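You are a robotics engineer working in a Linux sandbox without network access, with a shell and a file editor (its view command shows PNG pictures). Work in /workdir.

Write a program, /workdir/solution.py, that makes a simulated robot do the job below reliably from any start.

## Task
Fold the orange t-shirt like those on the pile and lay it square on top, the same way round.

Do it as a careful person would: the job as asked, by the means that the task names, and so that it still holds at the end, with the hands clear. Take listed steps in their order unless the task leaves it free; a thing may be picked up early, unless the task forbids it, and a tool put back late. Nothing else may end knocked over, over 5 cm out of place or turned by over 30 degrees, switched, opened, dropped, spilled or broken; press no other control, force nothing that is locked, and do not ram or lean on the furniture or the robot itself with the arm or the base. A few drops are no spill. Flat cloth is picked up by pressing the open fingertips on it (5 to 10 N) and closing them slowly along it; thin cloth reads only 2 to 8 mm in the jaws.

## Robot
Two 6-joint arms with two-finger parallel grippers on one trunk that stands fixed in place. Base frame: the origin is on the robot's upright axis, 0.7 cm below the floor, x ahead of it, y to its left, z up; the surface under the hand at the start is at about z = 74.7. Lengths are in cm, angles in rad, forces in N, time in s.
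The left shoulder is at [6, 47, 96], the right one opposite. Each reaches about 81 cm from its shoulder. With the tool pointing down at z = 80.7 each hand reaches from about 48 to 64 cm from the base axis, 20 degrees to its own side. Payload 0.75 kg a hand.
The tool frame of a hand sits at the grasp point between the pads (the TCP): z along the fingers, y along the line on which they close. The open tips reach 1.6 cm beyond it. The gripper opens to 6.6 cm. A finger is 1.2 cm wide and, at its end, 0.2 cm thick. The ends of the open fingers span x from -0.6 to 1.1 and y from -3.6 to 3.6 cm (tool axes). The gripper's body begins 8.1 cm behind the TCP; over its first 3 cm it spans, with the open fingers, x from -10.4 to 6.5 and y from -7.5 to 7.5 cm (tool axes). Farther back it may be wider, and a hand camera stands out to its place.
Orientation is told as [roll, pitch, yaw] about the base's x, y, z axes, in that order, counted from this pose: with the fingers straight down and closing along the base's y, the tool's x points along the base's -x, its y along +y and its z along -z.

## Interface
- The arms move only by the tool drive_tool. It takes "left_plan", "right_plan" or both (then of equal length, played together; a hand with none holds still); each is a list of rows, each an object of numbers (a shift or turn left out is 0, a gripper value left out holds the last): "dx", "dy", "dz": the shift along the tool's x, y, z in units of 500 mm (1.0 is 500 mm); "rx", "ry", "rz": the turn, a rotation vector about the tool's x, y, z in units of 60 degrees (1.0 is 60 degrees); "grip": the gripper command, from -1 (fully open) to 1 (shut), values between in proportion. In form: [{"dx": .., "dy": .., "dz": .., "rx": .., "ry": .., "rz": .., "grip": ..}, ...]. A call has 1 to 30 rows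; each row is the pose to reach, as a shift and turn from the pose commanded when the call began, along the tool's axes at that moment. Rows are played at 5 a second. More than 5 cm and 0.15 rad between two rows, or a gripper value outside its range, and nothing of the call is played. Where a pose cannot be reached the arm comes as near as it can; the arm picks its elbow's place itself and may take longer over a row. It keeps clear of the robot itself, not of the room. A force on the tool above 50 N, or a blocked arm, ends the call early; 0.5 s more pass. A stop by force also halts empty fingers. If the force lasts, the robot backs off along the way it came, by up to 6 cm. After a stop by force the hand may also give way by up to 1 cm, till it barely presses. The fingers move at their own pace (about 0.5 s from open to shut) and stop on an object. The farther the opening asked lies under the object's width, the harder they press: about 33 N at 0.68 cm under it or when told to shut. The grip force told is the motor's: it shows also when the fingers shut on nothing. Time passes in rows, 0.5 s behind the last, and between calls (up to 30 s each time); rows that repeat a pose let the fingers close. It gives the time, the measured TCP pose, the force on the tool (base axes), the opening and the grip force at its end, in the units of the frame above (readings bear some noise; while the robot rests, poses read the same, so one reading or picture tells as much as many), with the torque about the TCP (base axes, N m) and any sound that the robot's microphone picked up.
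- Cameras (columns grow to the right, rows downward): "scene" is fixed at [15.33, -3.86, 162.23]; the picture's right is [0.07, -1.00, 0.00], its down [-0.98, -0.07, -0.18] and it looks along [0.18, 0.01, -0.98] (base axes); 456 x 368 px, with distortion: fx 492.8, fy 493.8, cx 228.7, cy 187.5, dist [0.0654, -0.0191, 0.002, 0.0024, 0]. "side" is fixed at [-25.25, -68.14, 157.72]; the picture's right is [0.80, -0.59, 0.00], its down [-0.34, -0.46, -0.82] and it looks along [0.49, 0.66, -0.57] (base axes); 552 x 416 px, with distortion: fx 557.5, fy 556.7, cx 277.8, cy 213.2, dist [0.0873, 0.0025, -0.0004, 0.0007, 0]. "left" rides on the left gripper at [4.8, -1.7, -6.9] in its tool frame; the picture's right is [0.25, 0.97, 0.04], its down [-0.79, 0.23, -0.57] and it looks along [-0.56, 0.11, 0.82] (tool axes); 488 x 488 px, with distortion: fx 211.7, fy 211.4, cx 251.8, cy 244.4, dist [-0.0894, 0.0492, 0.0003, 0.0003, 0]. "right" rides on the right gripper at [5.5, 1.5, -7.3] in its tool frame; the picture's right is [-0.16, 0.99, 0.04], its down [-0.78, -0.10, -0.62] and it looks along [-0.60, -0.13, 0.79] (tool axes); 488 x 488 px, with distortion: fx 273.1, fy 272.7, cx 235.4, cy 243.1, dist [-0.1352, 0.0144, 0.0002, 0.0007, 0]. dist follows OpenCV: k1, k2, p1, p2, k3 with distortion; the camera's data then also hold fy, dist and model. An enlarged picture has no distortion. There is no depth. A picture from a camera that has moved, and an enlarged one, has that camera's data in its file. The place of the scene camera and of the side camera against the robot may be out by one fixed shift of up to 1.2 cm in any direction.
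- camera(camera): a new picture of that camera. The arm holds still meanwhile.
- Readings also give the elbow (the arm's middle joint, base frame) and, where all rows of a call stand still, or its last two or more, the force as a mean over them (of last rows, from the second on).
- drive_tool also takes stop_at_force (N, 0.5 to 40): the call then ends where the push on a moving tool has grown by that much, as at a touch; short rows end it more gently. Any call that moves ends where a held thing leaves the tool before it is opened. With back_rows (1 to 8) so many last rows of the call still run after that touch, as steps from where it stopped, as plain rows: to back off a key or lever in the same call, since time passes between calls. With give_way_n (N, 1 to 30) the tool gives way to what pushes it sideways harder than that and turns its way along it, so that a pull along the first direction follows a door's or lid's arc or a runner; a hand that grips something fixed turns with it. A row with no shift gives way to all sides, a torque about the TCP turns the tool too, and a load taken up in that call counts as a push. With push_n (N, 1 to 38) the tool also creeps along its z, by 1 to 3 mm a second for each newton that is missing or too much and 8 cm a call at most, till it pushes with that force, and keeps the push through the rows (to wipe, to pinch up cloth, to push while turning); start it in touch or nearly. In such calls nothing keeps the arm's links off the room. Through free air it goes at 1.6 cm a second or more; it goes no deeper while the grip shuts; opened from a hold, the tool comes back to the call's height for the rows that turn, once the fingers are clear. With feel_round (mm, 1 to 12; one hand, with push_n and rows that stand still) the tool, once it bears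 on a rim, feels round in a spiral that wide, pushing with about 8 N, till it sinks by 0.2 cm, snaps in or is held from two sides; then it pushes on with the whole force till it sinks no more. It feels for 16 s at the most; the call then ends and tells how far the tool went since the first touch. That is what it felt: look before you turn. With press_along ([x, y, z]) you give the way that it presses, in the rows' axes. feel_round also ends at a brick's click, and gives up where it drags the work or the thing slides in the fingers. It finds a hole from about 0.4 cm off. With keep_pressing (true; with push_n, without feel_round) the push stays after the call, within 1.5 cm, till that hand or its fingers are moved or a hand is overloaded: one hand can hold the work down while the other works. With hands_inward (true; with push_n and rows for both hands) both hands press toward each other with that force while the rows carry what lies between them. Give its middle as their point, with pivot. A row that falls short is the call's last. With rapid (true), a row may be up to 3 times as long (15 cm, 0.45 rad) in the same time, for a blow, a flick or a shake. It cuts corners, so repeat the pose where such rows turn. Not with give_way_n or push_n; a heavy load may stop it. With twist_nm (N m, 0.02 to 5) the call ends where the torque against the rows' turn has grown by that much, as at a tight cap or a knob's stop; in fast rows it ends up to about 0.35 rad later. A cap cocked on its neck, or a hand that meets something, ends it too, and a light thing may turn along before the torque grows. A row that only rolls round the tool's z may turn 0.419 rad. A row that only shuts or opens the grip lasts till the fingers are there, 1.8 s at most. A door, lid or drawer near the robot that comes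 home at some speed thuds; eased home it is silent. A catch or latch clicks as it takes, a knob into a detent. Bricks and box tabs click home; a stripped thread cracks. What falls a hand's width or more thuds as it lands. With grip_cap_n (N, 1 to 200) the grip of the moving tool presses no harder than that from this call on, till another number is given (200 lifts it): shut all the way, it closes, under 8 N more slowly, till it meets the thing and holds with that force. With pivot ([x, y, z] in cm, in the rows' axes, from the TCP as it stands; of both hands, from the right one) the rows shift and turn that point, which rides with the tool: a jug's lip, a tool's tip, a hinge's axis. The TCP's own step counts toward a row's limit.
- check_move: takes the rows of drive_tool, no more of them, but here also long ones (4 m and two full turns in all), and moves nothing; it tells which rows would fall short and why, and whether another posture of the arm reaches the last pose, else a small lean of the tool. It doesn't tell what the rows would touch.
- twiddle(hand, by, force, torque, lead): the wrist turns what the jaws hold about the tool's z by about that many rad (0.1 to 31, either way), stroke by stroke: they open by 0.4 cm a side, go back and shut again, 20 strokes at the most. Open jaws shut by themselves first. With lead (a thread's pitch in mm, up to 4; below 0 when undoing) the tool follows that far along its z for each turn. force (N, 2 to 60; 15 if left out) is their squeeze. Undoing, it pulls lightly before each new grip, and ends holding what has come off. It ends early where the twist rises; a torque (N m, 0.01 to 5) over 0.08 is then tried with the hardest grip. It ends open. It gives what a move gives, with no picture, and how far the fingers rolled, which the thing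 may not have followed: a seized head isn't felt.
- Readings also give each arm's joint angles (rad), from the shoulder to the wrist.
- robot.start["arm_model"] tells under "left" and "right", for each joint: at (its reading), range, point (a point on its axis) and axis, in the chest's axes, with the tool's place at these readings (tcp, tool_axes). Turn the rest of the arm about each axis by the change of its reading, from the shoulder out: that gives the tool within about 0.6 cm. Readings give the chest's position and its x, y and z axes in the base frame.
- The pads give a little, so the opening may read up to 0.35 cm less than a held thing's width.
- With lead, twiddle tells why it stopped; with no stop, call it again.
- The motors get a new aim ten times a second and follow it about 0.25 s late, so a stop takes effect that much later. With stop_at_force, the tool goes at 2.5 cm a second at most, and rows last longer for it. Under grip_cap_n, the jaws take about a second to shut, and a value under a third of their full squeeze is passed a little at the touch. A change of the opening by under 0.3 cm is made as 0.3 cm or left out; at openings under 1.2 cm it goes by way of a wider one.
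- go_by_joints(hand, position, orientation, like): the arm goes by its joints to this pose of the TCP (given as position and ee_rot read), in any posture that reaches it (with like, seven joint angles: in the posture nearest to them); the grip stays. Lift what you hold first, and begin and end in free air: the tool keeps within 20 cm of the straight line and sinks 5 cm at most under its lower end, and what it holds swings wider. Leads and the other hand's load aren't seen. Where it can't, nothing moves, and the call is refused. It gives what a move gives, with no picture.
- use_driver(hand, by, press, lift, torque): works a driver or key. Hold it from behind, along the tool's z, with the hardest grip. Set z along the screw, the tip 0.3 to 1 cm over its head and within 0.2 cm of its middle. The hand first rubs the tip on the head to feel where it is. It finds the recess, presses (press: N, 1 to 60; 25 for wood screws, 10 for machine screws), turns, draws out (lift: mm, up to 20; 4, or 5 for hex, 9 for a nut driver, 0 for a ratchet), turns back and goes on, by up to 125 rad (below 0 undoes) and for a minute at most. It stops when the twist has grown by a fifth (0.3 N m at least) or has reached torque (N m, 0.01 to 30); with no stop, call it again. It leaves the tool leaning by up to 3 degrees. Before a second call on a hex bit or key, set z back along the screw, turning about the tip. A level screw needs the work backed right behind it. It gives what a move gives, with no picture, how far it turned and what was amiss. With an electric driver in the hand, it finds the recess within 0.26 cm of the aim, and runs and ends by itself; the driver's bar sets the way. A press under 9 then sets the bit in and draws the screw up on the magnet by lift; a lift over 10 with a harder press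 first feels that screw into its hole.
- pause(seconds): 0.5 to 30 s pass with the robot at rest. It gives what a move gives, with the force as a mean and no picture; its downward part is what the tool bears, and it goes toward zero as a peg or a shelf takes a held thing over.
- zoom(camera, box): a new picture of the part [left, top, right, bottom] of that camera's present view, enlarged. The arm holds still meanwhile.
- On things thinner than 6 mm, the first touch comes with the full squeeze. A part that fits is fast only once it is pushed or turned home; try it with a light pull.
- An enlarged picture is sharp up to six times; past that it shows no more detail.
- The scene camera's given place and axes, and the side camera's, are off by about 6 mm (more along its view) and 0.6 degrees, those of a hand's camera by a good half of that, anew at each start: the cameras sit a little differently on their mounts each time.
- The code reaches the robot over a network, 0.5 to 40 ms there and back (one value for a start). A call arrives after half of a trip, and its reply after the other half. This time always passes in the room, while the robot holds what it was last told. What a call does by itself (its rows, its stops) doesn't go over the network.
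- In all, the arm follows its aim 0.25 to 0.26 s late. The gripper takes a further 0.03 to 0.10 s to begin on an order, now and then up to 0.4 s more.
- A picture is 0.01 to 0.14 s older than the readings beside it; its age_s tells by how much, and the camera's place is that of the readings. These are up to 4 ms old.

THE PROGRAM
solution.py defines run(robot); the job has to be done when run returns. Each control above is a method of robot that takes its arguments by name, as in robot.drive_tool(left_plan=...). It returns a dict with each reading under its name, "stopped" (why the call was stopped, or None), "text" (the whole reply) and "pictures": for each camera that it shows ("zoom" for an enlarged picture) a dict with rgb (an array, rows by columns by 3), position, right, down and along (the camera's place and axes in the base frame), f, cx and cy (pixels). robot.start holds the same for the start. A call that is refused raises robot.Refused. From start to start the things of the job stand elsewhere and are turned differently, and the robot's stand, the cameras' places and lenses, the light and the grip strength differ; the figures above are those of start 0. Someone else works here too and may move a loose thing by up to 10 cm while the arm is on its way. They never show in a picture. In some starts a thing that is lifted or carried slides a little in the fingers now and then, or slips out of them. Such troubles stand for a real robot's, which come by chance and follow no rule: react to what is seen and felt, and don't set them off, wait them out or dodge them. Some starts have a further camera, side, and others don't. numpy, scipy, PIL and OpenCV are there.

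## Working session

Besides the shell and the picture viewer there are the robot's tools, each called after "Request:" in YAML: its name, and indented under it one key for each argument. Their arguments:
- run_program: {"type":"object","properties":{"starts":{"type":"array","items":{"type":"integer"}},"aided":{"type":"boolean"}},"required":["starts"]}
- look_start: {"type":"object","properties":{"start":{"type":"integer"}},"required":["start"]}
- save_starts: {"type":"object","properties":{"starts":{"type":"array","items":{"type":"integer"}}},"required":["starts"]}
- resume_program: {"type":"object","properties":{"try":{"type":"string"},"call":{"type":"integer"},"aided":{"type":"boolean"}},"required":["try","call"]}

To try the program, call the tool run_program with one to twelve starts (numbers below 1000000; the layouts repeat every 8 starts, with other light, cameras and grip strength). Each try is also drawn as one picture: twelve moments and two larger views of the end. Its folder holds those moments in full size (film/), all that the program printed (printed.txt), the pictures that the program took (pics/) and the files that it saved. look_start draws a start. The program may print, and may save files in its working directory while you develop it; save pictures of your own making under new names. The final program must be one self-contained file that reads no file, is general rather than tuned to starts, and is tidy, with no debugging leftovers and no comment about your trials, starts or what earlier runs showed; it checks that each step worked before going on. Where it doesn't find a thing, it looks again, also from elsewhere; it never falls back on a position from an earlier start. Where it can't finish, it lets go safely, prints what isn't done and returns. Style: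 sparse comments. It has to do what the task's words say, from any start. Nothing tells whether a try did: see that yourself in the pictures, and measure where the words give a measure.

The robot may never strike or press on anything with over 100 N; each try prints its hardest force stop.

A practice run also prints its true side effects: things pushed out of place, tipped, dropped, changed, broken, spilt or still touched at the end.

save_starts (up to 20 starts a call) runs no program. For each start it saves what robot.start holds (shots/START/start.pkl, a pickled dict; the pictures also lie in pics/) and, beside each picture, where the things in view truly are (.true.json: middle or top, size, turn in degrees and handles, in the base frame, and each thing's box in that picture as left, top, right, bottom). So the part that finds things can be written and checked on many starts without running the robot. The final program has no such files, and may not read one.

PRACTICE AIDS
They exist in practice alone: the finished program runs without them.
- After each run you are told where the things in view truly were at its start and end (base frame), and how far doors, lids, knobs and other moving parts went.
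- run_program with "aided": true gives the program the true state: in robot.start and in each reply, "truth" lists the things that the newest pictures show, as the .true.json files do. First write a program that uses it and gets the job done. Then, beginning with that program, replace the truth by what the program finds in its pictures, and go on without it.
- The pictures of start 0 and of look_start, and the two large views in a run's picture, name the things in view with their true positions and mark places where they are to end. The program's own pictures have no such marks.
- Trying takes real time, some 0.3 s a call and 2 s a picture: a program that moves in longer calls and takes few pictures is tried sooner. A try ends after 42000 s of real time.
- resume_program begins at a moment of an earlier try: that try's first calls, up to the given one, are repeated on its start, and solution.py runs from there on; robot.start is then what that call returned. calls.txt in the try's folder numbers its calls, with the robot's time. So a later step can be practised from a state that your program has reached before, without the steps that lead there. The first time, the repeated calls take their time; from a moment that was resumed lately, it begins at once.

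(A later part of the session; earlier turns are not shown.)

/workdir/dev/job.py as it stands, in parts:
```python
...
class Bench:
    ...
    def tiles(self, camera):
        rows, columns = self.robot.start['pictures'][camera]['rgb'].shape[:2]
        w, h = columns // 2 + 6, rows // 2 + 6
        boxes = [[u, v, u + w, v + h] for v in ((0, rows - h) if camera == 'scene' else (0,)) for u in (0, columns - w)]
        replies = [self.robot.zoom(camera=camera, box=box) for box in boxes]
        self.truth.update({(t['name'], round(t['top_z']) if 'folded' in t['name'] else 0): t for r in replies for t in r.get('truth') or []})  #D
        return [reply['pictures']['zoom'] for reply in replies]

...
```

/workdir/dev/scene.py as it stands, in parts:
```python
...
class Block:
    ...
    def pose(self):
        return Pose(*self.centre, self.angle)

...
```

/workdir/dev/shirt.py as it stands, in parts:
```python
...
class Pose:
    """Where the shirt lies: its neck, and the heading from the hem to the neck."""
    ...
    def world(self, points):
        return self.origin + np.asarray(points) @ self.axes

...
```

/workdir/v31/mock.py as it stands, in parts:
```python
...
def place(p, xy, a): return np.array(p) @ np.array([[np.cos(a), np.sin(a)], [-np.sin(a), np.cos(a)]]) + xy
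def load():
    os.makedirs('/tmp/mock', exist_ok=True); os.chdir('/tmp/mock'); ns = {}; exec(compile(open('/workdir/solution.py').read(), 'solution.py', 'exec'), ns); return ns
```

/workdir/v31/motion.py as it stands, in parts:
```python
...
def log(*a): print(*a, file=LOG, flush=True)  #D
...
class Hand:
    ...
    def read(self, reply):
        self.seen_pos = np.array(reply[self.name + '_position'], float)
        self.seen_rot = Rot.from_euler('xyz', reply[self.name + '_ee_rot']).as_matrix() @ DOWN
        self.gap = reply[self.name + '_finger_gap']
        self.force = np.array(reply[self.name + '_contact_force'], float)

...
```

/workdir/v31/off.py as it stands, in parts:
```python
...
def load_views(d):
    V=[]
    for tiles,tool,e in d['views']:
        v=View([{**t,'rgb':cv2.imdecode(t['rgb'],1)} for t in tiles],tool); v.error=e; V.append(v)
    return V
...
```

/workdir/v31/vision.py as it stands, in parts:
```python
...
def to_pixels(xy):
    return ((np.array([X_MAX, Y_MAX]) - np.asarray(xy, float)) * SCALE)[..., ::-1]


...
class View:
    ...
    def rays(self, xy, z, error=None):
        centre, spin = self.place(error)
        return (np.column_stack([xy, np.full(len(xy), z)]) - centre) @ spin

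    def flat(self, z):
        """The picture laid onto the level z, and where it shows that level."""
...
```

View /workdir/m.png

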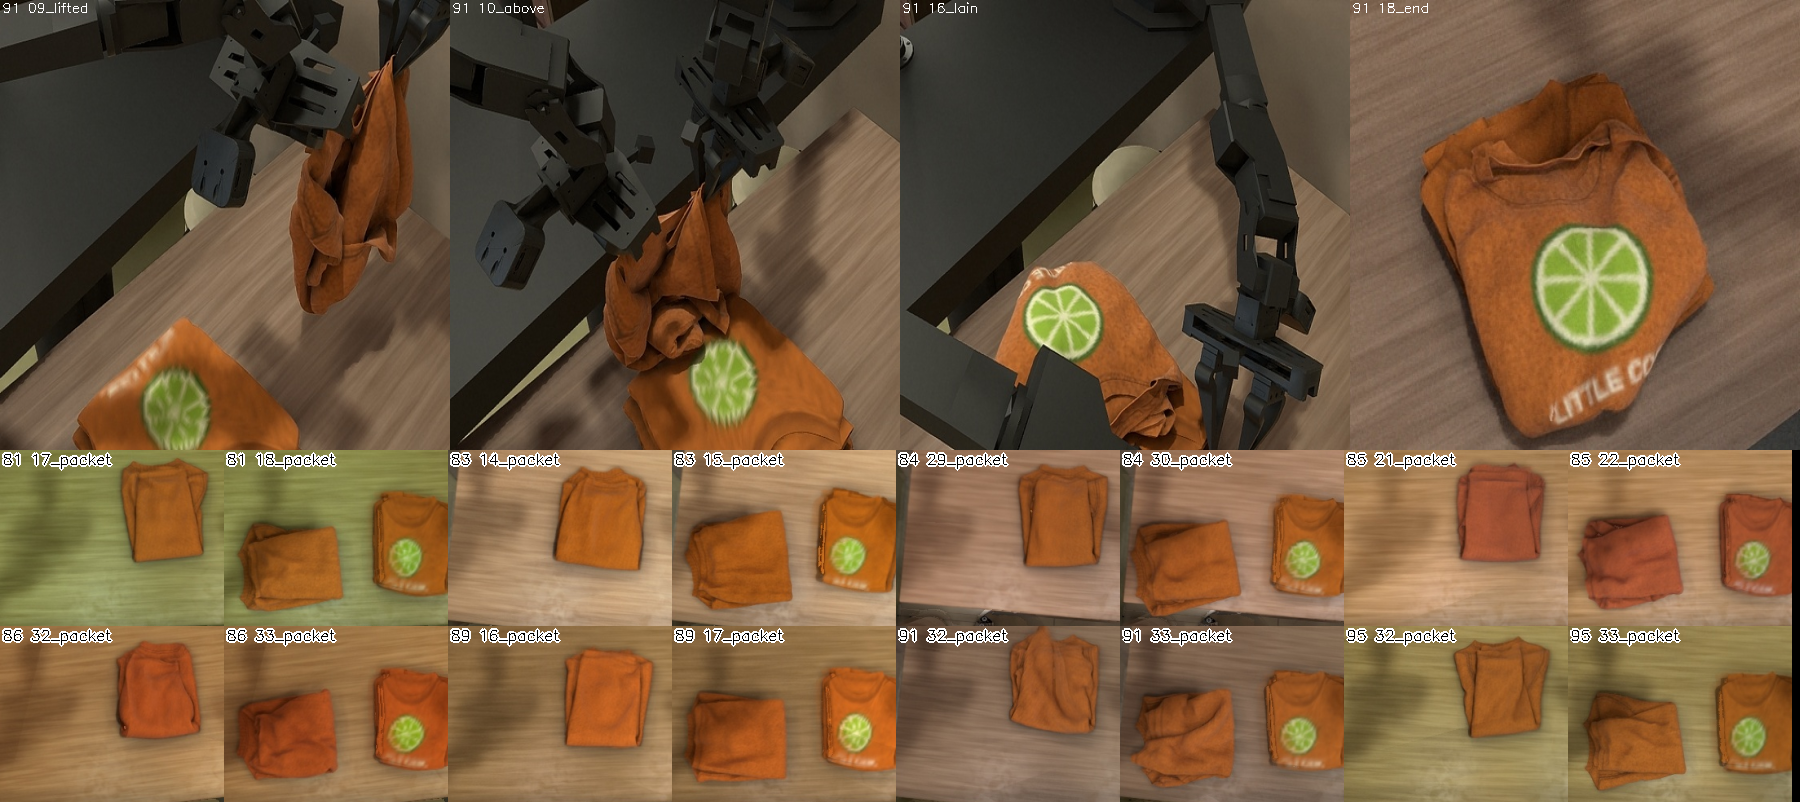

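```bash
cd /workdir/dev; cat > t_st.py <<'E'
exec(open('/workdir/dev/off.py').read())
RES=8
def project(view,pts):
    c,spin=view.place(); rays=((pts-c)@spin).astype('f4'); out=np.zeros(pts.shape[:2],'f4'); seen=np.zeros(pts.shape[:2],bool)
    for t in view.tiles:
        if 'hp' not in t:
            g=np.log(t['rgb'][...,:2].astype('f4').sum(2)+8); t['hp']=cv2.GaussianBlur(g,(0,0),S0)-cv2.GaussianBlur(g,(0,0),S1*t['f']/np.linalg.norm(pts[0,0]-c))
        d=np.maximum(rays@np.float32(t['along']),1e-3); u=(rays@np.float32(t['right'])/d*t['f']+t['cx']).astype('f4'); v=(rays@np.float32(t['down'])/d*t['f']+t['cy']).astype('f4')
        ok=(u>1)&(v>1)&(u<t['rgb'].shape[1]-2)&(v<t['rgb'].shape[0]-2); out[ok]=cv2.remap(t['hp'],u,v,cv2.INTER_LINEAR)[ok]; seen|=ok
    return out,seen
S0=.8;S1=.3;W=.55
def relief(V,pose,z):
    a=np.arange(15,-15,-1/RES); xy=pose.world(np.stack(np.meshgrid(a,a,indexing='ij'),-1)); hs=np.arange(-.3,12,.15); sc=[]
    B=lambda im,w=W: cv2.GaussianBlur(im,(0,0),w*RES)
    for h in hs:
        pts=np.dstack([xy,np.full(xy.shape[:2],z+h)]); P=[project(v,pts) for v in V]
        N=[p/np.sqrt(B(p*p,.3)+1e-6)*s for p,s in P]; n=sum(s.astype('f4') for _,s in P)
        sc.append(B((sum(N)**2-sum(x*x for x in N))/np.maximum(n*(n-1),2)))
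    sc=np.array(sc); return hs[sc.argmax(0)],sc.max(0),xy
if __name__=='__main__':
  rows=[]
  for a in sys.argv[1:]:
    r,k,n=a.split(':'); f=glob.glob(f'/workdir/runs/{r}_*start{k}/look{n}*.pkl')[0]; d=pickle.load(open(f,'rb')); V=load_views(d); p=d['pile']; t=time.time()
    h,q,xy=relief(V,Pose(*p['centre'],p['angle']),d['z']); print(a,time.time()-t,np.percentile(q[60:-60,60:-60],[10,50,90]),V[1].tiles[0]['rgb'].shape,V[1].tiles[0]['f'],V[0].tiles[0]['f'])
    rgb=V[0].flat(d['z']+7)[0]; px=to_pixels(xy).astype('f4'); rgb=cv2.remap(rgb,px[...,0],px[...,1],cv2.INTER_CUBIC).clip(0,255).astype('u1')[...,::-1]
    rows.append(np.vstack([rgb,cv2.applyColorMap((h/12*255).clip(0,255).astype('u1'),cv2.COLORMAP_TURBO),np.dstack([(q*255).clip(0,255).astype('u1')]*3)]))
  cv2.imwrite('/workdir/m.png',np.hstack(rows))
E
python3 t_st.py 045:91:08 045:91:17 043:89:02 043:89:22 041:83:*top 041:95:*top
```

```text
045:91:08 1.4965980052947998 [0.29 0.53 0.74] (488, 488, 3) 354.0 981.0
045:91:17 1.4541916847229004 [0.19 0.35 0.6 ] (488, 488, 3) 354.0 981.0
043:89:02 1.5298068523406982 [0.22 0.4  0.66] (488, 488, 3) 317.0 981.0
043:89:22 1.3888626098632812 [0.32 0.48 0.72] (488, 488, 3) 317.0 981.0
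041:83:*top 1.4186534881591797 [0.33 0.47 0.68] (488, 488, 3) 377.1 979.0
041:95:*top 1.4684865474700928 [0.39 0.54 0.78] (488, 488, 3) 387.2 982.4
```

View /workdir/m.png

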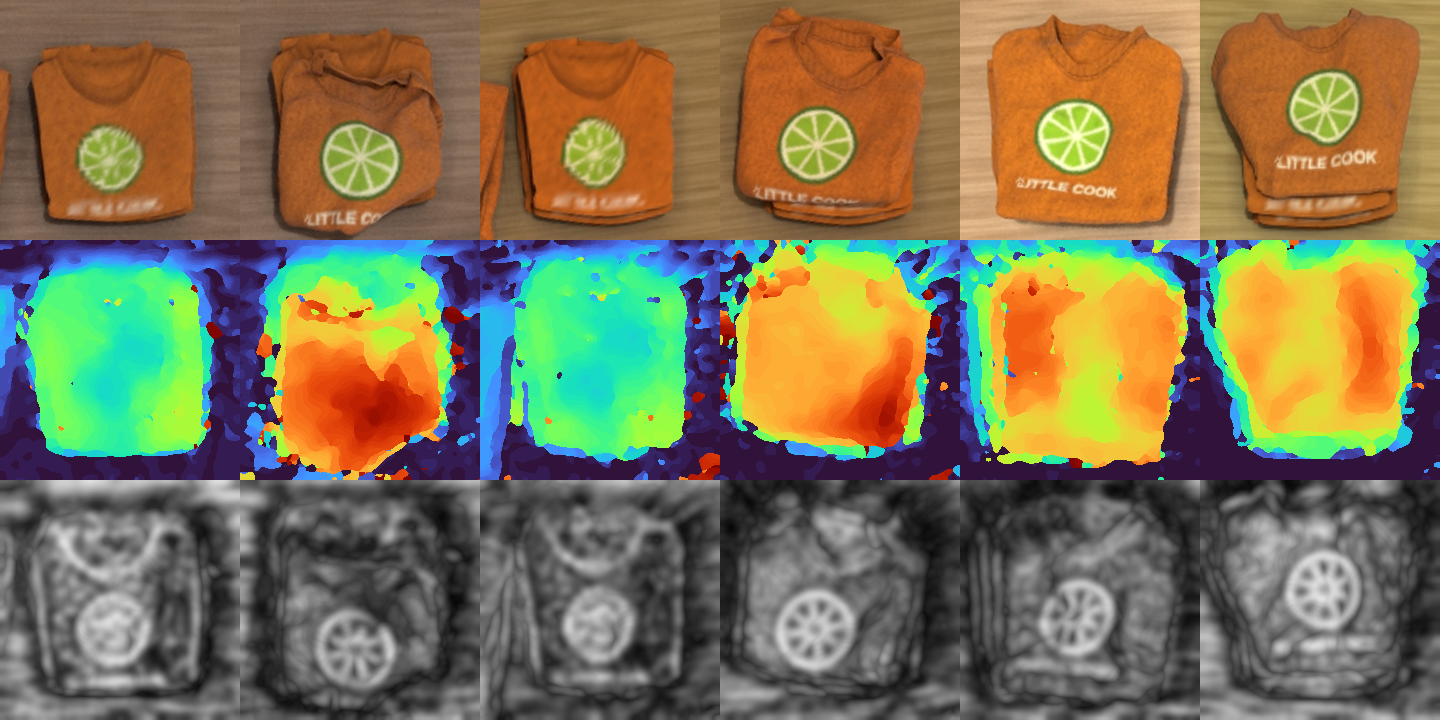

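```bash
cd /workdir/dev; wc -l *.py; cat motion.py
```

```text
    17 after.py
     7 callno.py
     2 ed.py
    11 exp.py
    36 exp5.py
    34 exp6.py
    34 exp7.py
    26 exp8.py
     9 exp9.py
    95 fold.py
    25 ik.py
   234 job.py
     7 known.py
    18 m2.py
   103 main.py
    14 mkknown.py
    83 mock.py
    18 mont.py
   201 motion.py
    26 off.py
    19 pairs.py
    10 raw.py
    18 raw2.py
   190 scene.py
    15 shim.py
   105 shirt.py
    10 show.py
     6 snaps.py
   191 stack.py
    14 t_body.py
    25 t_exp.py
    42 t_full.py
    11 t_lag.py
    16 t_lay.py
    13 t_miss.py
    15 t_mock.py
    23 t_mock7.py
    13 t_neck.py
     8 t_pile.py
    18 t_pile2.py
    15 t_side.py
    20 t_sl.py
    27 t_st.py
   146 unfold.py
    24 util.py
     1 var.py
   217 vision.py
  2212 total
import time, pickle  #D
from itertools import permutations

import cv2
import numpy as np
from scipy import ndimage
from scipy.optimize import least_squares
from scipy.spatial.transform import Rotation as Rot

DOWN = np.diag([-1., 1., -1.])
UP = np.array([0., 0., 1.])
OPEN, SHUT = -1., 1.
HAND_LENGTH, ARM_REACH, TIP, JAWS = 20., 59.3, 1.6, 6.6
BODY = np.array([[x, y, z] for x in (-10.4, 6.5) for y in (-7.5, 7.5) for z in (-8.1, -11.1)])
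FLANKS = np.array([[6.5, 0, -8.1], [-10.4, 0, -8.1], [0, 7.5, -8.1], [0, -7.5, -8.1]])
ROBOT_FRONT = 18.4
LOG = open('log.txt', 'w'); TRACK = []; T0 = time.time()  #D
def log(*a): print(*a, file=LOG, flush=True)  #D
np.set_printoptions(precision=2, suppress=True, linewidth=200)  #D


def unit(v):
    v = np.asarray(v, float)
    return v / max(np.linalg.norm(v), 1e-9)


def distance(a, b):
    return np.linalg.norm(np.subtract(a, b), axis=-1)


def heading(v):
    return np.arctan2(v[1], v[0])


def wrap(a, period=2 * np.pi):
    return (a + period / 2) % period - period / 2


def turn(vector):
    return Rot.from_rotvec(vector).as_matrix()


def at(xy, z):
    return np.array([xy[0], xy[1], z], float)


def upright(yaw, tilt=0):
    """The fingers down, closing across the heading yaw, and tilted towards that heading."""
    return turn(yaw * UP) @ turn([0, -tilt, 0]) @ DOWN


def opening(gap):
    return 1 - 2 * gap / JAWS


def between(a, b, step, angle):
    """Evenly spaced rows that lead from row a to row b."""
    spins = {h: Rot.from_matrix(b[h][1] @ a[h][1].T).as_rotvec() for h in a}
    count = int(np.ceil(max(max(1, distance(a[h][0], b[h][0]) / step, np.linalg.norm(spins[h]) / angle) for h in a)))
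    return [{h: (a[h][0] + t * (b[h][0] - a[h][0]), turn(t * spins[h]) @ a[h][1], a[h][2] + t * (b[h][2] - a[h][2])) for h in a}
            for t in np.arange(1, count + 1) / count]


class Hand:
    def __init__(self, name, start):
        self.name = name
        self.side = 1 if name == 'left' else -1
        self.shoulder = np.array(start['chest position']) + start['arm_model'][name]['point'][1]
        self.grip = OPEN
        self.read(start)
        self.pos, self.rot = self.seen_pos, self.seen_rot
        self.adrift = True

    def read(self, reply):
        self.seen_pos = np.array(reply[self.name + '_position'], float)
        self.seen_rot = Rot.from_euler('xyz', reply[self.name + '_ee_rot']).as_matrix() @ DOWN
        self.gap = reply[self.name + '_finger_gap']
        self.force = np.array(reply[self.name + '_contact_force'], float)

    @property
    def yaw(self):
        return heading(self.rot[:, 1]) - np.pi / 2

    @property
    def lag(self):
        return self.pos - self.seen_pos

    @property
    def fingertips(self):
        return self.seen_pos + TIP * self.seen_rot[:, 2]

    def order(self, pos, rot, grip):
        shift = self.rot.T @ (pos - self.pos) / 50
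        spin = Rot.from_matrix(self.rot.T @ rot).as_rotvec() / (np.pi / 3)
        return dict(zip(('dx', 'dy', 'dz', 'rx', 'ry', 'rz', 'grip'), map(float, [*shift, *spin, np.clip(grip, OPEN, SHUT)])))

    def outward(self, pos):
        return heading(np.asarray(pos)[:2] - self.shoulder[:2])

    def stretch(self, pos, rot):
        """Distance of the wrist from the shoulder; more where the shoulder or the wrist would bend too far."""
        wrist = pos - HAND_LENGTH * rot[..., 2] - self.shoulder
        length, flat = np.linalg.norm(wrist, axis=-1), np.linalg.norm(wrist[..., :2], axis=-1)
        rise, elbow = np.arcsin(wrist[..., 2] / length), np.arccos(np.minimum(length / 60, 1))
        lean = np.sum(wrist[..., :2] * rot[..., :2, 2], axis=-1) / flat
        bend = np.arccos(np.clip(lean * np.cos(rise - elbow) + rot[..., 2, 2] * np.sin(rise - elbow), -1, 1))
        return np.maximum(length, ARM_REACH + 10 * np.maximum(.13 - rise - elbow, bend - 2.12))

    def reaching(self, pos, rot, slack=0, beyond=0):
        """rot, leaned away from the shoulder as far as is needed to reach pos."""
        if self.stretch(pos - beyond * rot[:, 2], rot) <= ARM_REACH + slack:
            return rot
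        a = self.outward(pos)
        options = Rot.from_rotvec(np.outer(np.arange(0, 2, .02), [np.sin(a), -np.cos(a), 0])).as_matrix() @ rot
        return options[np.argmin(np.maximum(self.stretch(pos - beyond * options[..., 2], options), ARM_REACH))]

    def touching(self, spot, rot):
        """The pose that brings the fingertips to spot."""
        rot = self.reaching(spot, rot, beyond=TIP)
        return spot - TIP * rot[:, 2], rot

    def first_to_reach(self, spots, rots):
        """The first orientation in which the fingertips get to these spots, with the hand clear of the robot's front."""
        def fits(pos, rot):
            return self.stretch(pos, rot) <= ARM_REACH - .5 and pos[0] + (FLANKS @ rot[0]).min() > ROBOT_FRONT
        return next((rot for rot in rots if all(fits(spot - TIP * rot[:, 2], rot) for spot in spots)), None)

    def pinching(self, spots, closing):
        """Orientation that sets both fingertips on the table there, closing along that heading as nearly as reach allows."""
        out = self.outward(spots[0])
        off = wrap(closing + np.pi / 2 - out, np.pi)
        return self.first_to_reach(spots, (upright(out + share * off, way * tilt) for share in (1, .8, .6, .4, .2, 0, -.4, -.8)
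                                           for tilt in np.arange(0, .4 if share > .5 else .66, .03) for way in (1, -1)))


class Rig:
    def __init__(self, robot):
        self.robot = robot
        self.hands = self.left, self.right = Hand('left', robot.start), Hand('right', robot.start)
        self.last = robot.start
        self.floor = -np.inf

    def note(self, reply):
        self.last = reply
        for hand in self.hands:
            hand.read(reply)

    def kept_clear(self, pos, rot, grip):
        """The row, moved off the table and off the robot's front."""
        half = JAWS * (1 - grip) / 4 + .3
        tips = np.array([[0, half, TIP], [0, -half, TIP]])
        lowest = pos[2] + min((tips @ rot[2]).min(), (BODY @ rot[2]).min() - 1.5)
        return pos + np.maximum(0, [ROBOT_FRONT - pos[0] - (FLANKS @ rot[0]).min(), 0, self.floor - lowest]), rot, grip

    def play(self, rows, **options):
        """Drive through rows that give (pos, rot, grip) for each hand; False if the robot stopped on the way."""
        for first in range(0, len(rows), 30):
            part = rows[first:first + 30]
            plans = {hand.name + '_plan': [hand.order(*row[hand]) for row in part] for hand in part[0]}
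            t = time.time()  #D
            self.note(self.robot.drive_tool(**plans, **options))
            stopped = self.last['stopped'] or 'out of reach' in self.last['text']
            for hand, end in part[-1].items():
                hand.pos, hand.rot, hand.grip = end
                if stopped:
                    hand.pos, hand.rot, hand.adrift = hand.seen_pos, hand.seen_rot, True
                log('  %s t%.1f (%.0fs) cmd %s err %s F %s gap %.2f %s' % (hand.name[0], self.last['clock'], time.time() - t, hand.pos.round(1), -hand.lag.round(1), hand.force, hand.gap, options or ''))  #D
            TRACK.extend((h.name, [r[h] for r in part], self.last.get(h.name + '_joint angles'), h.seen_pos, h.seen_rot, h.force, dict(options), stopped) for h in part[0])  #D
            extra = [l for l in self.last['text'].split('\n') if l and not l.startswith(('left_', 'right_', 'clock', 'chest', 'left joints', 'right joints')) and 'stops so far' not in l]  #D
            if extra or self.last['stopped']: log('  !', self.last['stopped'], extra)  #D
            if stopped:
                return False
        return True

    def move(self, routes, step=4.4, rest=0, **options):
        """routes: for each hand a list of (pos, rot[, grip]), None for as before; legs of both hands run in step."""
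        rows = [{hand: (hand.pos, hand.rot, hand.grip) for hand in routes}]
        pace = 2.2 if options.get('rapid') else 1
        for leg in zip(*routes.values()):
            goals = {}
            for hand, goal in zip(routes, leg):
                pos, rot, grip = (old if new is None else np.asarray(new, float) for old, new in zip(rows[-1][hand], (*goal, None)))
                goals[hand] = pos, hand.reaching(pos, rot), grip
            for row in between(rows[-1], goals, step, .135 * pace):
                row = {h: self.kept_clear(pos, h.reaching(pos, rot, .3), grip) for h, (pos, rot, grip) in row.items()}
                rows += between(rows[-1], row, 4.9 * pace, .148 * pace)
        return self.play(rows[1:] + rows[-1:] * rest, **options)

    def steer(self, goals, rounds=2, **options):
        """Bring hands to (pos, rot), making up for the give of the joints."""
        for _ in range(rounds):
            self.move({h: [(pos + h.lag, rot)] for h, (pos, rot) in goals.items()}, **options)
            if all(distance(h.seen_pos, pos) < .4 for h, (pos, _) in goals.items()):
                break

    def settle(self, hand):
        """Make the commanded pose known again after a stop or a push."""
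        if hand.adrift:
            angles = Rot.from_matrix(hand.rot @ DOWN.T).as_euler('xyz')
            self.note(self.robot.go_by_joints(hand=hand.name, position=hand.pos.tolist(), orientation=angles.tolist()))
            hand.adrift = False
```

```bash
cd /workdir/dev; cat vision.py scene.py
```

```text
SCALE = 5
X_MAX, X_MIN, Y_MAX, Y_MIN = 88, 12, 64, -72
GRID = np.stack(np.meshgrid(X_MAX - np.arange((X_MAX - X_MIN) * SCALE) / SCALE,
                            Y_MAX - np.arange((Y_MAX - Y_MIN) * SCALE) / SCALE, indexing='ij'), -1).astype('f4')


def to_world(pixels):
    return np.array([X_MAX, Y_MAX]) - np.asarray(pixels, float)[..., ::-1] / SCALE


def to_pixels(xy):
    return ((np.array([X_MAX, Y_MAX]) - np.asarray(xy, float)) * SCALE)[..., ::-1]


def sample(image, xy):
    p = to_pixels(xy)
    return ndimage.map_coordinates(image, [np.atleast_1d(p[..., 1]), np.atleast_1d(p[..., 0])], order=1, mode='nearest')


def disc(radius):
    size = 2 * int(round(radius * SCALE)) + 1
    return cv2.getStructuringElement(cv2.MORPH_ELLIPSE, (size, size))


def morph(mask, operation, radius):
    return cv2.morphologyEx(mask.astype('u1'), operation, disc(radius)) > 0


def blur(image, cm):
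    return cv2.GaussianBlur(image.astype('f4'), (0, 0), cm * SCALE)


def polygon(points):
    image = np.zeros(GRID.shape[:2], 'u1')
    cv2.fillPoly(image, [np.round(to_pixels(points) * 16).astype('i4')], 1, shift=4)
    return image > 0


def blobs(mask, least):
    labels, count = ndimage.label(mask)
    sizes = np.bincount(labels.ravel(), minlength=count + 1)
    return [labels == i for i in np.argsort(-sizes) if i and sizes[i] >= least * SCALE ** 2]


def area(mask):
    return mask.sum() / SCALE ** 2


def outline(mask):
    contour = max(cv2.findContours(mask.astype('u1'), cv2.RETR_EXTERNAL, cv2.CHAIN_APPROX_NONE)[0], key=len)
    return to_world(contour[:, 0])


class View:
    """Enlarged pictures from one camera place, with the correction of that place."""

    def __init__(self, tiles, tool=None):
        self.tiles, self.tool = tiles, tool
        self.origin = np.array(tiles[0]['position'], float)
        self.pivot = self.origin if tool is None else tool[0]
        self.spread = np.repeat([.012, .9] if tool is None else [.07, .4], 3)
        self.error = np.zeros(6)

    def place(self, error=None):
        error = self.error if error is None else error
        spin = turn(error[:3])
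        return self.pivot + spin @ (self.origin - self.pivot) + error[3:], spin

    def ground(self, rays, z, error=None):
        centre, spin = self.place(error)
        rays = rays @ spin.T
        return centre[:2] + rays[:, :2] * (z - centre[2]) / rays[:, 2:]

    def rays(self, xy, z, error=None):
        centre, spin = self.place(error)
        return (np.column_stack([xy, np.full(len(xy), z)]) - centre) @ spin

    def flat(self, z):
        """The picture laid onto the level z, and where it shows that level."""
        rays = self.rays(GRID.reshape(-1, 2), z).astype('f4')
        free = np.ones(len(rays), bool)
        if self.tool is not None:
            pos, rot = self.tool
            fingers = np.cross(rot[:, 1], pos + rot @ [1.5, 0, TIP + .2] - self.origin)
            free = rays @ fingers * (rot[:, 0] @ fingers) > 0
        total, weight = np.zeros((*GRID.shape[:2], 3), 'f4'), np.zeros(GRID.shape[:2], 'f4')
        for tile in self.tiles:
            depth = np.maximum(rays @ np.float32(tile['along']), 1e-3)
            u = (rays @ np.float32(tile['right']) / depth * tile['f'] + tile['cx']).reshape(weight.shape).astype('f4')
            v = (rays @ np.float32(tile['down']) / depth * tile['f'] + tile['cy']).reshape(weight.shape).astype('f4')
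            rows, columns = tile['rgb'].shape[:2]
            inside = np.clip(np.minimum(np.minimum(u, columns - 1 - u), np.minimum(v, rows - 1 - v)) - 1, 0, 30)
            rgb = cv2.remap(cv2.GaussianBlur(tile['rgb'], (0, 0), .6), u, v, cv2.INTER_LINEAR).astype('f4')
            inside *= free.reshape(weight.shape) & (rgb.max(2) > 2)
            shared = (inside > 0) & (weight > 0)
            if shared.sum() > 200:
                rgb *= total[shared].sum(0) / (rgb[shared] * weight[shared, None]).sum(0)
            total += rgb * inside[..., None]
            weight += inside
        return total / np.maximum(weight, 1e-6)[..., None], weight > 0

    def find_grain(self, z):
        rgb, seen = self.flat(z)
        seen = seen & (rgb.max(2) > 40)
        red = chroma(rgb)[..., 0]
        bare = morph(seen & (abs(red - np.median(red[seen])) < .17), cv2.MORPH_ERODE, .8)

        def mean(image, cm):
            return blur(image * bare, cm) / (blur(bare, cm) + 1e-4)
        grey = np.log(rgb.mean(2) + 4)
        grain = (mean(grey, .16) - mean(grey, .8)) * bare
        self.grain, self.bare, self.rgb = grain / np.sqrt(mean(grain ** 2, 2.4) + 1e-5), bare, rgb

    def classify(self, z, table):
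        """Which parts of the level z show cloth, the print's green, or bare table."""
        self.rgb, seen = self.flat(z)
        self.seen = seen = morph(seen, cv2.MORPH_ERODE, .4)
        tint, light = chroma(self.rgb), self.rgb.max(2)
        sample = seen & table & (light > 40)
        if area(sample) < 50:
            self.cloth = self.green = self.print = self.clear = sample & False
            return
        wood = sample & (tint[..., 0] < np.percentile(tint[sample, 0], 25) + .12)
        self.green = sample & (tint[..., 0] < min(np.median(tint[wood, 0]) - .15, .02)) & (tint[..., 1] > .35)
        tint -= np.median(tint[wood], 0)
        red = sample & (tint[..., 0] > .25)
        orange = np.median(tint[red], 0) if area(red) > 30 else np.array([.4, .4])
        weights = orange * [1, .25]
        share = tint @ (weights / (weights @ orange))
        cloth = morph(seen & (share > .55) & (tint[..., 0] > .12), cv2.MORPH_OPEN, .2)
        self.green = morph(morph(self.green, cv2.MORPH_CLOSE, .6), cv2.MORPH_OPEN, .4) & morph(cloth, cv2.MORPH_DILATE, 5)
        self.cloth = ndimage.binary_fill_holes(morph(cloth | self.green, cv2.MORPH_CLOSE, .3))
        self.print = morph(self.cloth & ~cloth, cv2.MORPH_OPEN, 1)
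        self.clear = seen & ~self.cloth & (abs(share) < .55) & (light > .35 * np.median(light[wood]))

    def features(self):
        image = np.clip(128 + 45 * self.grain, 0, 255).astype('u1')
        points, looks = cv2.SIFT_create(contrastThreshold=.02, edgeThreshold=30).detectAndCompute(image, self.bare.astype('u1'))
        return to_world(np.reshape([p.pt for p in points], (-1, 2)) - .25), looks


def match_features(a, b):
    """Rough pairs of table points, found however far the views are off."""
    (spots_a, looks_a), (spots_b, looks_b) = a, b
    if min(len(spots_a), len(spots_b)) < 10:
        return np.zeros((0, 2, 2))
    pairs = np.reshape([(spots_a[m.queryIdx], spots_b[m.trainIdx]) for m, n in cv2.BFMatcher().knnMatch(looks_a, looks_b, k=2)
                        if m.distance < .85 * n.distance], (-1, 2, 2))
    pairs = pairs[np.linalg.norm(pairs[:, 0] - pairs[:, 1], axis=1) < 16]
    if len(pairs) < 12:
        return pairs[:0]
    good = cv2.findHomography(pairs[:, 0], pairs[:, 1], cv2.RANSAC, .45)[1]
    return pairs[good[:, 0] > 0] if good is not None and good.sum() >= 12 else pairs[:0]


def match_patches(a, b, reach):
    """Exact pairs of table points in two views that agree to within reach."""
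    h, w, r = 12, 20, int(reach * SCALE)
    shared = cv2.blur((a.bare & b.bare).astype('f4'), (2 * w + 1, 2 * h + 1))
    pairs = []
    for row in range(h + r, shared.shape[0] - h - r, 16):
        for column in range(w + r, shared.shape[1] - w - r, 24):
            if shared[row, column] < .9:
                continue
            score = cv2.matchTemplate(b.grain[row - h - r:row + h + r + 1, column - w - r:column + w + r + 1],
                                      a.grain[row - h:row + h + 1, column - w:column + w + 1], cv2.TM_CCOEFF_NORMED)
            _, best, _, (u, v) = cv2.minMaxLoc(score)
            if best < .65 or not (0 < u < 2 * r and 0 < v < 2 * r):
                continue
            n = score[v - 1:v + 2, u - 1:u + 2]
            mixed = (n[2, 2] + n[0, 0] - n[0, 2] - n[2, 0]) / 4
            bend = np.array([[n[1, 0] + n[1, 2] - 2 * best, mixed], [mixed, n[0, 1] + n[2, 1] - 2 * best]])
            if np.linalg.det(bend) > 1e-5:
                fine = np.linalg.solve(bend, [(n[1, 0] - n[1, 2]) / 2, (n[0, 1] - n[2, 1]) / 2])
                pairs.append(to_world([[column, row], np.array([column + u - r, row + v - r]) + fine]))
    return np.reshape(pairs, (-1, 2, 2))


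def adjust(free, links, z, z_spread, noise):
    """Correct the free views' places and the table's height so that paired points coincide."""
    links = [(a, b, a.rays(pairs[:, 0], z), b.rays(pairs[:, 1], z)) for a, b, pairs in links if len(pairs) >= 3]
    if not links:
        return z

    def residuals(x):
        errors = {v: x[6 * i:6 * i + 6] for i, v in enumerate(free)}
        gaps = []
        for a, b, rays_a, rays_b in links:
            rays = b.rays(a.ground(rays_a, x[-1], errors.get(a)), x[-1], errors.get(b))
            gaps.append((rays * rays_b[:, 2:] / rays[:, 2:] - rays_b)[:, :2])
        gaps = np.concatenate(gaps) / [noise, 3 * noise]
        gaps /= np.sqrt(1 + soft * np.sum(gaps ** 2, axis=1, keepdims=True) ** power)
        return np.concatenate([gaps.ravel(), *[errors[v] / v.spread for v in free], [(x[-1] - z) / z_spread]])
    x = np.concatenate([*[v.error for v in free], [z]])
    for soft, power in ((1, .5), (.25, .9)):
        x = least_squares(residuals, x, x_scale='jac', max_nfev=20, ftol=1e-4).x
    for i, v in enumerate(free):
        v.error = x[6 * i:6 * i + 6]
    return x[-1]


def register(free, known, z, z_spread, rough=True):
    """Bring views into line with each other and with known ones; gives the table's height and the matched points."""
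    couples = [(a, b) for i, a in enumerate(free) for b in known + free[:i]]
    for view in free:
        view.find_grain(z)
    if rough:
        found = {view: view.features() for view in known + free}
        adjust(free, [(a, b, match_features(found[a], found[b])) for a, b in couples], z, z_spread, .2)
    for reach, noise in ((2.5, .1), (1.2, .05)):
        for view in free:
            view.find_grain(z)
        links = [(a, b, match_patches(a, b, reach)) for a, b in couples]
        z = adjust(free, links, z, z_spread, noise)
    for view in free:
        view.find_grain(z)
    return z, links
PRINT_OFFSET = 3.6


def chroma(rgb):
    logs = np.log(blur(rgb, .15) + 4)
    return logs[..., :2] - logs[..., 1:]


def frame(angle):
    return np.array([[np.cos(angle), np.sin(angle)], [-np.sin(angle), np.cos(angle)]])


def middle(mask):
    return GRID[mask].mean(0).astype(float)


def hull(points):
    return cv2.convexHull(np.float32(points))[:, 0].astype(float)


def depth_inside(corners, points):
    """How far points lie inside a convex polygon (negative: outside)."""
    edges = np.roll(corners, -1, 0) - corners
    normals = edges[:, ::-1] * [-1, 1] / np.linalg.norm(edges, axis=1, keepdims=True)
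    normals *= np.sign(np.sum(normals * (corners.mean(0) - corners), axis=1, keepdims=True))
    return (np.asarray(points) @ normals.T - np.sum(normals * corners, axis=1)).min(-1)


def find_table(views, spots):
    """Corners of the table: its grain is alike in all views only as far as its top goes."""
    agree, weight = np.zeros((2, *GRID.shape[:2]), 'f4')
    for i, a in enumerate(views):
        for b in views[:i]:
            agree += a.grain * b.grain
            weight += (a.grain ** 2 + b.grain ** 2) / 2 * (a.bare & b.bare)
    inner = polygon(hull(spots))
    slopes = np.concatenate([np.stack(np.gradient(v.grain), -1)[inner & v.bare] for v in views])
    axes = frame(wrap(heading(np.linalg.eigh(slopes.T @ slopes)[1][:, 1]), np.pi / 2))
    local, held = GRID @ axes.T, spots @ axes.T
    low, high = np.percentile(held, [8, 92], axis=0)
    steps = sum(np.linalg.norm(np.gradient(blur(np.log(v.rgb + 4), .3), axis=(0, 1)), axis=(0, 3)) * morph(v.rgb.max(2) > 0, cv2.MORPH_ERODE, 1.2)
                for v in views)
    limits = np.zeros((2, 2))
    for k in (0, 1):
        band = (local[..., 1 - k] > low[1 - k]) & (local[..., 1 - k] < high[1 - k])
        for j, (sign, begin) in enumerate(((-1, low[k]), (1, high[k]))):
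            bins = np.floor(2 * sign * (local[..., k] - begin)).astype(int) + 8
            use = band & (bins >= 0)
            a, w, step = (np.convolve(np.bincount(bins[use], v[use], 400), np.ones(3), 'same') for v in (agree, weight, steps))
            end = 8 + np.argmax(((a < .3 * w) | (w < 20))[8:])
            limits[j, k] = begin + sign * (end - 15.5 + np.argmax(step[end - 8:end + 8])) / 2
    return np.array([[limits[i, 0], limits[j, 1]] for i, j in ((0, 0), (1, 0), (1, 1), (0, 1))]) @ axes


class Block:
    """A stack of folded cloth as an upright box; angle is the heading of its collar end."""

    def __init__(self, centre, angle, length, width, height, guessed=False):
        self.centre, self.angle = np.array(centre, float), angle
        self.length, self.width, self.height = length, width, height
        self.axes, self.guessed = frame(angle), guessed

    @property
    def pose(self):
        return Pose(*self.centre, self.angle)

    def moved(self, pose, guessed=True):
        return Block(pose.origin, pose.angle, self.length, self.width, self.height, guessed)

    def corners(self, margin=0):
        half = np.array([self.length, self.width]) / 2 + margin
        return self.centre + np.array([[1, 1], [-1, 1], [-1, -1], [1, -1]]) * half @ self.axes

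    def shadow(self, view, z, margin=0):
        """The part of the table that the block hides from a view."""
        eye, corners = view.place()[0], self.corners(margin)
        return hull([*corners, *(eye[:2] + (corners - eye[:2]) * (eye[2] - z) / (eye[2] - z - self.height - margin))])


def rim(view, mask):
    """Points where mask borders on bare table in a view."""
    edge = morph(mask, cv2.MORPH_DILATE, .2) & ~mask
    return GRID[edge & view.clear][::2].astype(float)


def fit_block(views, z, guess, spread, reach=3.5):
    """The block whose outline suits all views best, and the share of the outline that lies on it."""
    start = np.array([*guess.centre, guess.angle, guess.length, guess.width, guess.height])
    x = start
    for reach, noise in ((reach, 1.), (2., .3)):
        rims = []
        for view in views:
            points = rim(view, view.cloth)
            points = points[depth_inside(Block(x[:2], *x[2:]).shadow(view, z), points) > -reach]
            rims.append(points[depth_inside(hull([*points, x[:2]]), points) < 3 * noise] if len(points) > 10 else points)

        def gaps(x):
            block = Block(x[:2], *x[2:])
            return np.concatenate([depth_inside(block.shadow(v, z), points) + .1 for v, points in zip(views, rims)])

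        def residuals(x):
            g = gaps(x) / noise
            return np.concatenate([.3 * g / (1 + g ** 2) ** .4, (x - start) / spread])
        x = least_squares(residuals, x, diff_step=1e-3, x_scale=[1, 1, .1, 1, 1, 1], max_nfev=25).x
    g = gaps(x)
    return Block(x[:2], *x[2:]), np.sum(abs(g) < .7) / (len(g) + 20)


def limes(view, z, height):
    """Middles and radii of the whole, round green prints that a view shows, taken to lie at height."""
    eye, found = view.place()[0], []
    shrink = (eye[2] - z - height) / (eye[2] - z)
    for blob in blobs(view.print, 35):
        centre, radius = cv2.minEnclosingCircle(np.float32(outline(blob)))
        if area(blob) > .72 * np.pi * radius ** 2 and view.cloth[morph(blob, cv2.MORPH_DILATE, .4)].all():
            found.append((eye[:2] + (middle(blob) - eye[:2]) * shrink, np.sqrt(area(blob) / np.pi) * shrink))
    return found


def find_block(views, z, like, near=None):
    """A folded shirt of about the size `like`, found by its print; None if no view shows one."""
    inside = np.any([v.cloth for v in views], 0) & ~np.any([v.clear for v in views], 0)
    spots, best = [], (None, .4)
    for lime, radius in (found for view in views for found in limes(view, z, like.height)):
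        if any(distance(lime, s) < 3 for s in spots) or (near is not None and distance(lime, near) > 18):
            continue
        spots.append(lime)

        def placed(angle):
            return Block(lime + PRINT_OFFSET * frame(angle)[0], angle, like.length, like.width, like.height)

        def cover(block):
            return 2 * inside[polygon(block.corners())].mean() - inside[polygon(block.corners(2))].mean()
        block = fit_block(views, z, max(map(placed, np.arange(0, 2 * np.pi, .1)), key=cover), [5, 5, .5, 2, 2, 1])[0]
        angle = block.angle + np.pi / 2 * np.round(wrap(heading(block.centre - lime) - block.angle) / (np.pi / 2))
        guess = Block(block.centre, wrap(angle), like.length, like.width, like.height)
        block, quality = fit_block(views, z, guess, [5, 5, .5, 1, 1, .5])
        if quality > best[1]:
            best = block, quality
    return best[0]


def follow_block(views, z, pile):
    """Where the pile stands with the shirt on it, given about where it should."""
    inside = np.any([v.cloth for v in views], 0) & ~np.any([v.clear for v in views], 0) & polygon(pile.corners(10))
    guesses = [Block(centre, pile.angle + spin, pile.length, pile.width, pile.height + 2.5)
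               for centre in (pile.centre, middle(inside | polygon(pile.corners(-9)))) for spin in (0, -.4, .4)]
    block, quality = max((fit_block(views, z, guess, [5, 5, .5, .5, .5, .7]) for guess in guesses), key=lambda fit: fit[1])
    log('follow', quality, block.length, block.width, block.height)  #D
    return pile.moved(block.pose, False) if quality > .3 else None


class Sight:
    """What one round of views shows of the shirt."""

    def __init__(self, views, z, table, pile=None):
        self.views = views
        free = [v.seen & ~polygon(pile.shadow(v, z, .8)) if pile else v.seen for v in views]
        cloth = np.any([v.cloth & f for v, f in zip(views, free)], 0) & ~np.any([v.clear for v in views], 0)
        cloth &= morph(table, cv2.MORPH_DILATE, 6)
        parts = [b for b in blobs(morph(morph(cloth, cv2.MORPH_OPEN, .3), cv2.MORPH_CLOSE, 1), 15) if area(b & table) > 15]
        self.mask = ndimage.binary_fill_holes(parts[0]) if parts else cloth & False
        self.face_up = max(area((v.green | v.print) & f & self.mask) for v, f in zip(views, free)) > 15
        self.area = area(self.mask)
        self.depth = blur(ndimage.distance_transform_edt(self.mask) - ndimage.distance_transform_edt(~self.mask), .3) / SCALE

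    def inward(self, xy, radius):
        """Direction into the cloth at a point of its outline."""
        return unit(middle((distance(GRID, xy) < radius) & self.mask) - xy)

    def tips(self):
        """Corners of the outline, the sharpest first."""
        points = outline(self.mask)
        filled = sample(cv2.filter2D(self.mask.astype('f4'), -1, disc(3) / disc(3).sum()), points)
        rank = np.argsort(np.argsort(filled))
        peaks = np.flatnonzero(rank == ndimage.minimum_filter1d(rank, 6 * SCALE, mode='wrap'))
        return points[peaks[np.argsort(rank[peaks])][:13]]

    def edge(self, start, way):
        """The last point of the cloth on a ray that starts inside it."""
        points = start + np.outer(np.arange(0, 40, .1), way)
        return points[np.argmax(sample(self.depth, points) < 0)]

    def sides_at(self, pose, places):
        """For each place along the shirt, how far the cloth goes across: to the near side and to the far side."""
        return np.array([[pose.local(self.edge(pose.world([a, 0]), s * pose.axes[1]))[1] for s in (1, -1)] for a in places])

    def ends_at(self, pose, places, start):
        """For each place across the shirt, how far the cloth goes along: to the collar's end and to the other."""
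        return np.array([[pose.local(self.edge(pose.world([start, c]), s * pose.axes[0]))[0] for s in (1, -1)] for c in places])
```

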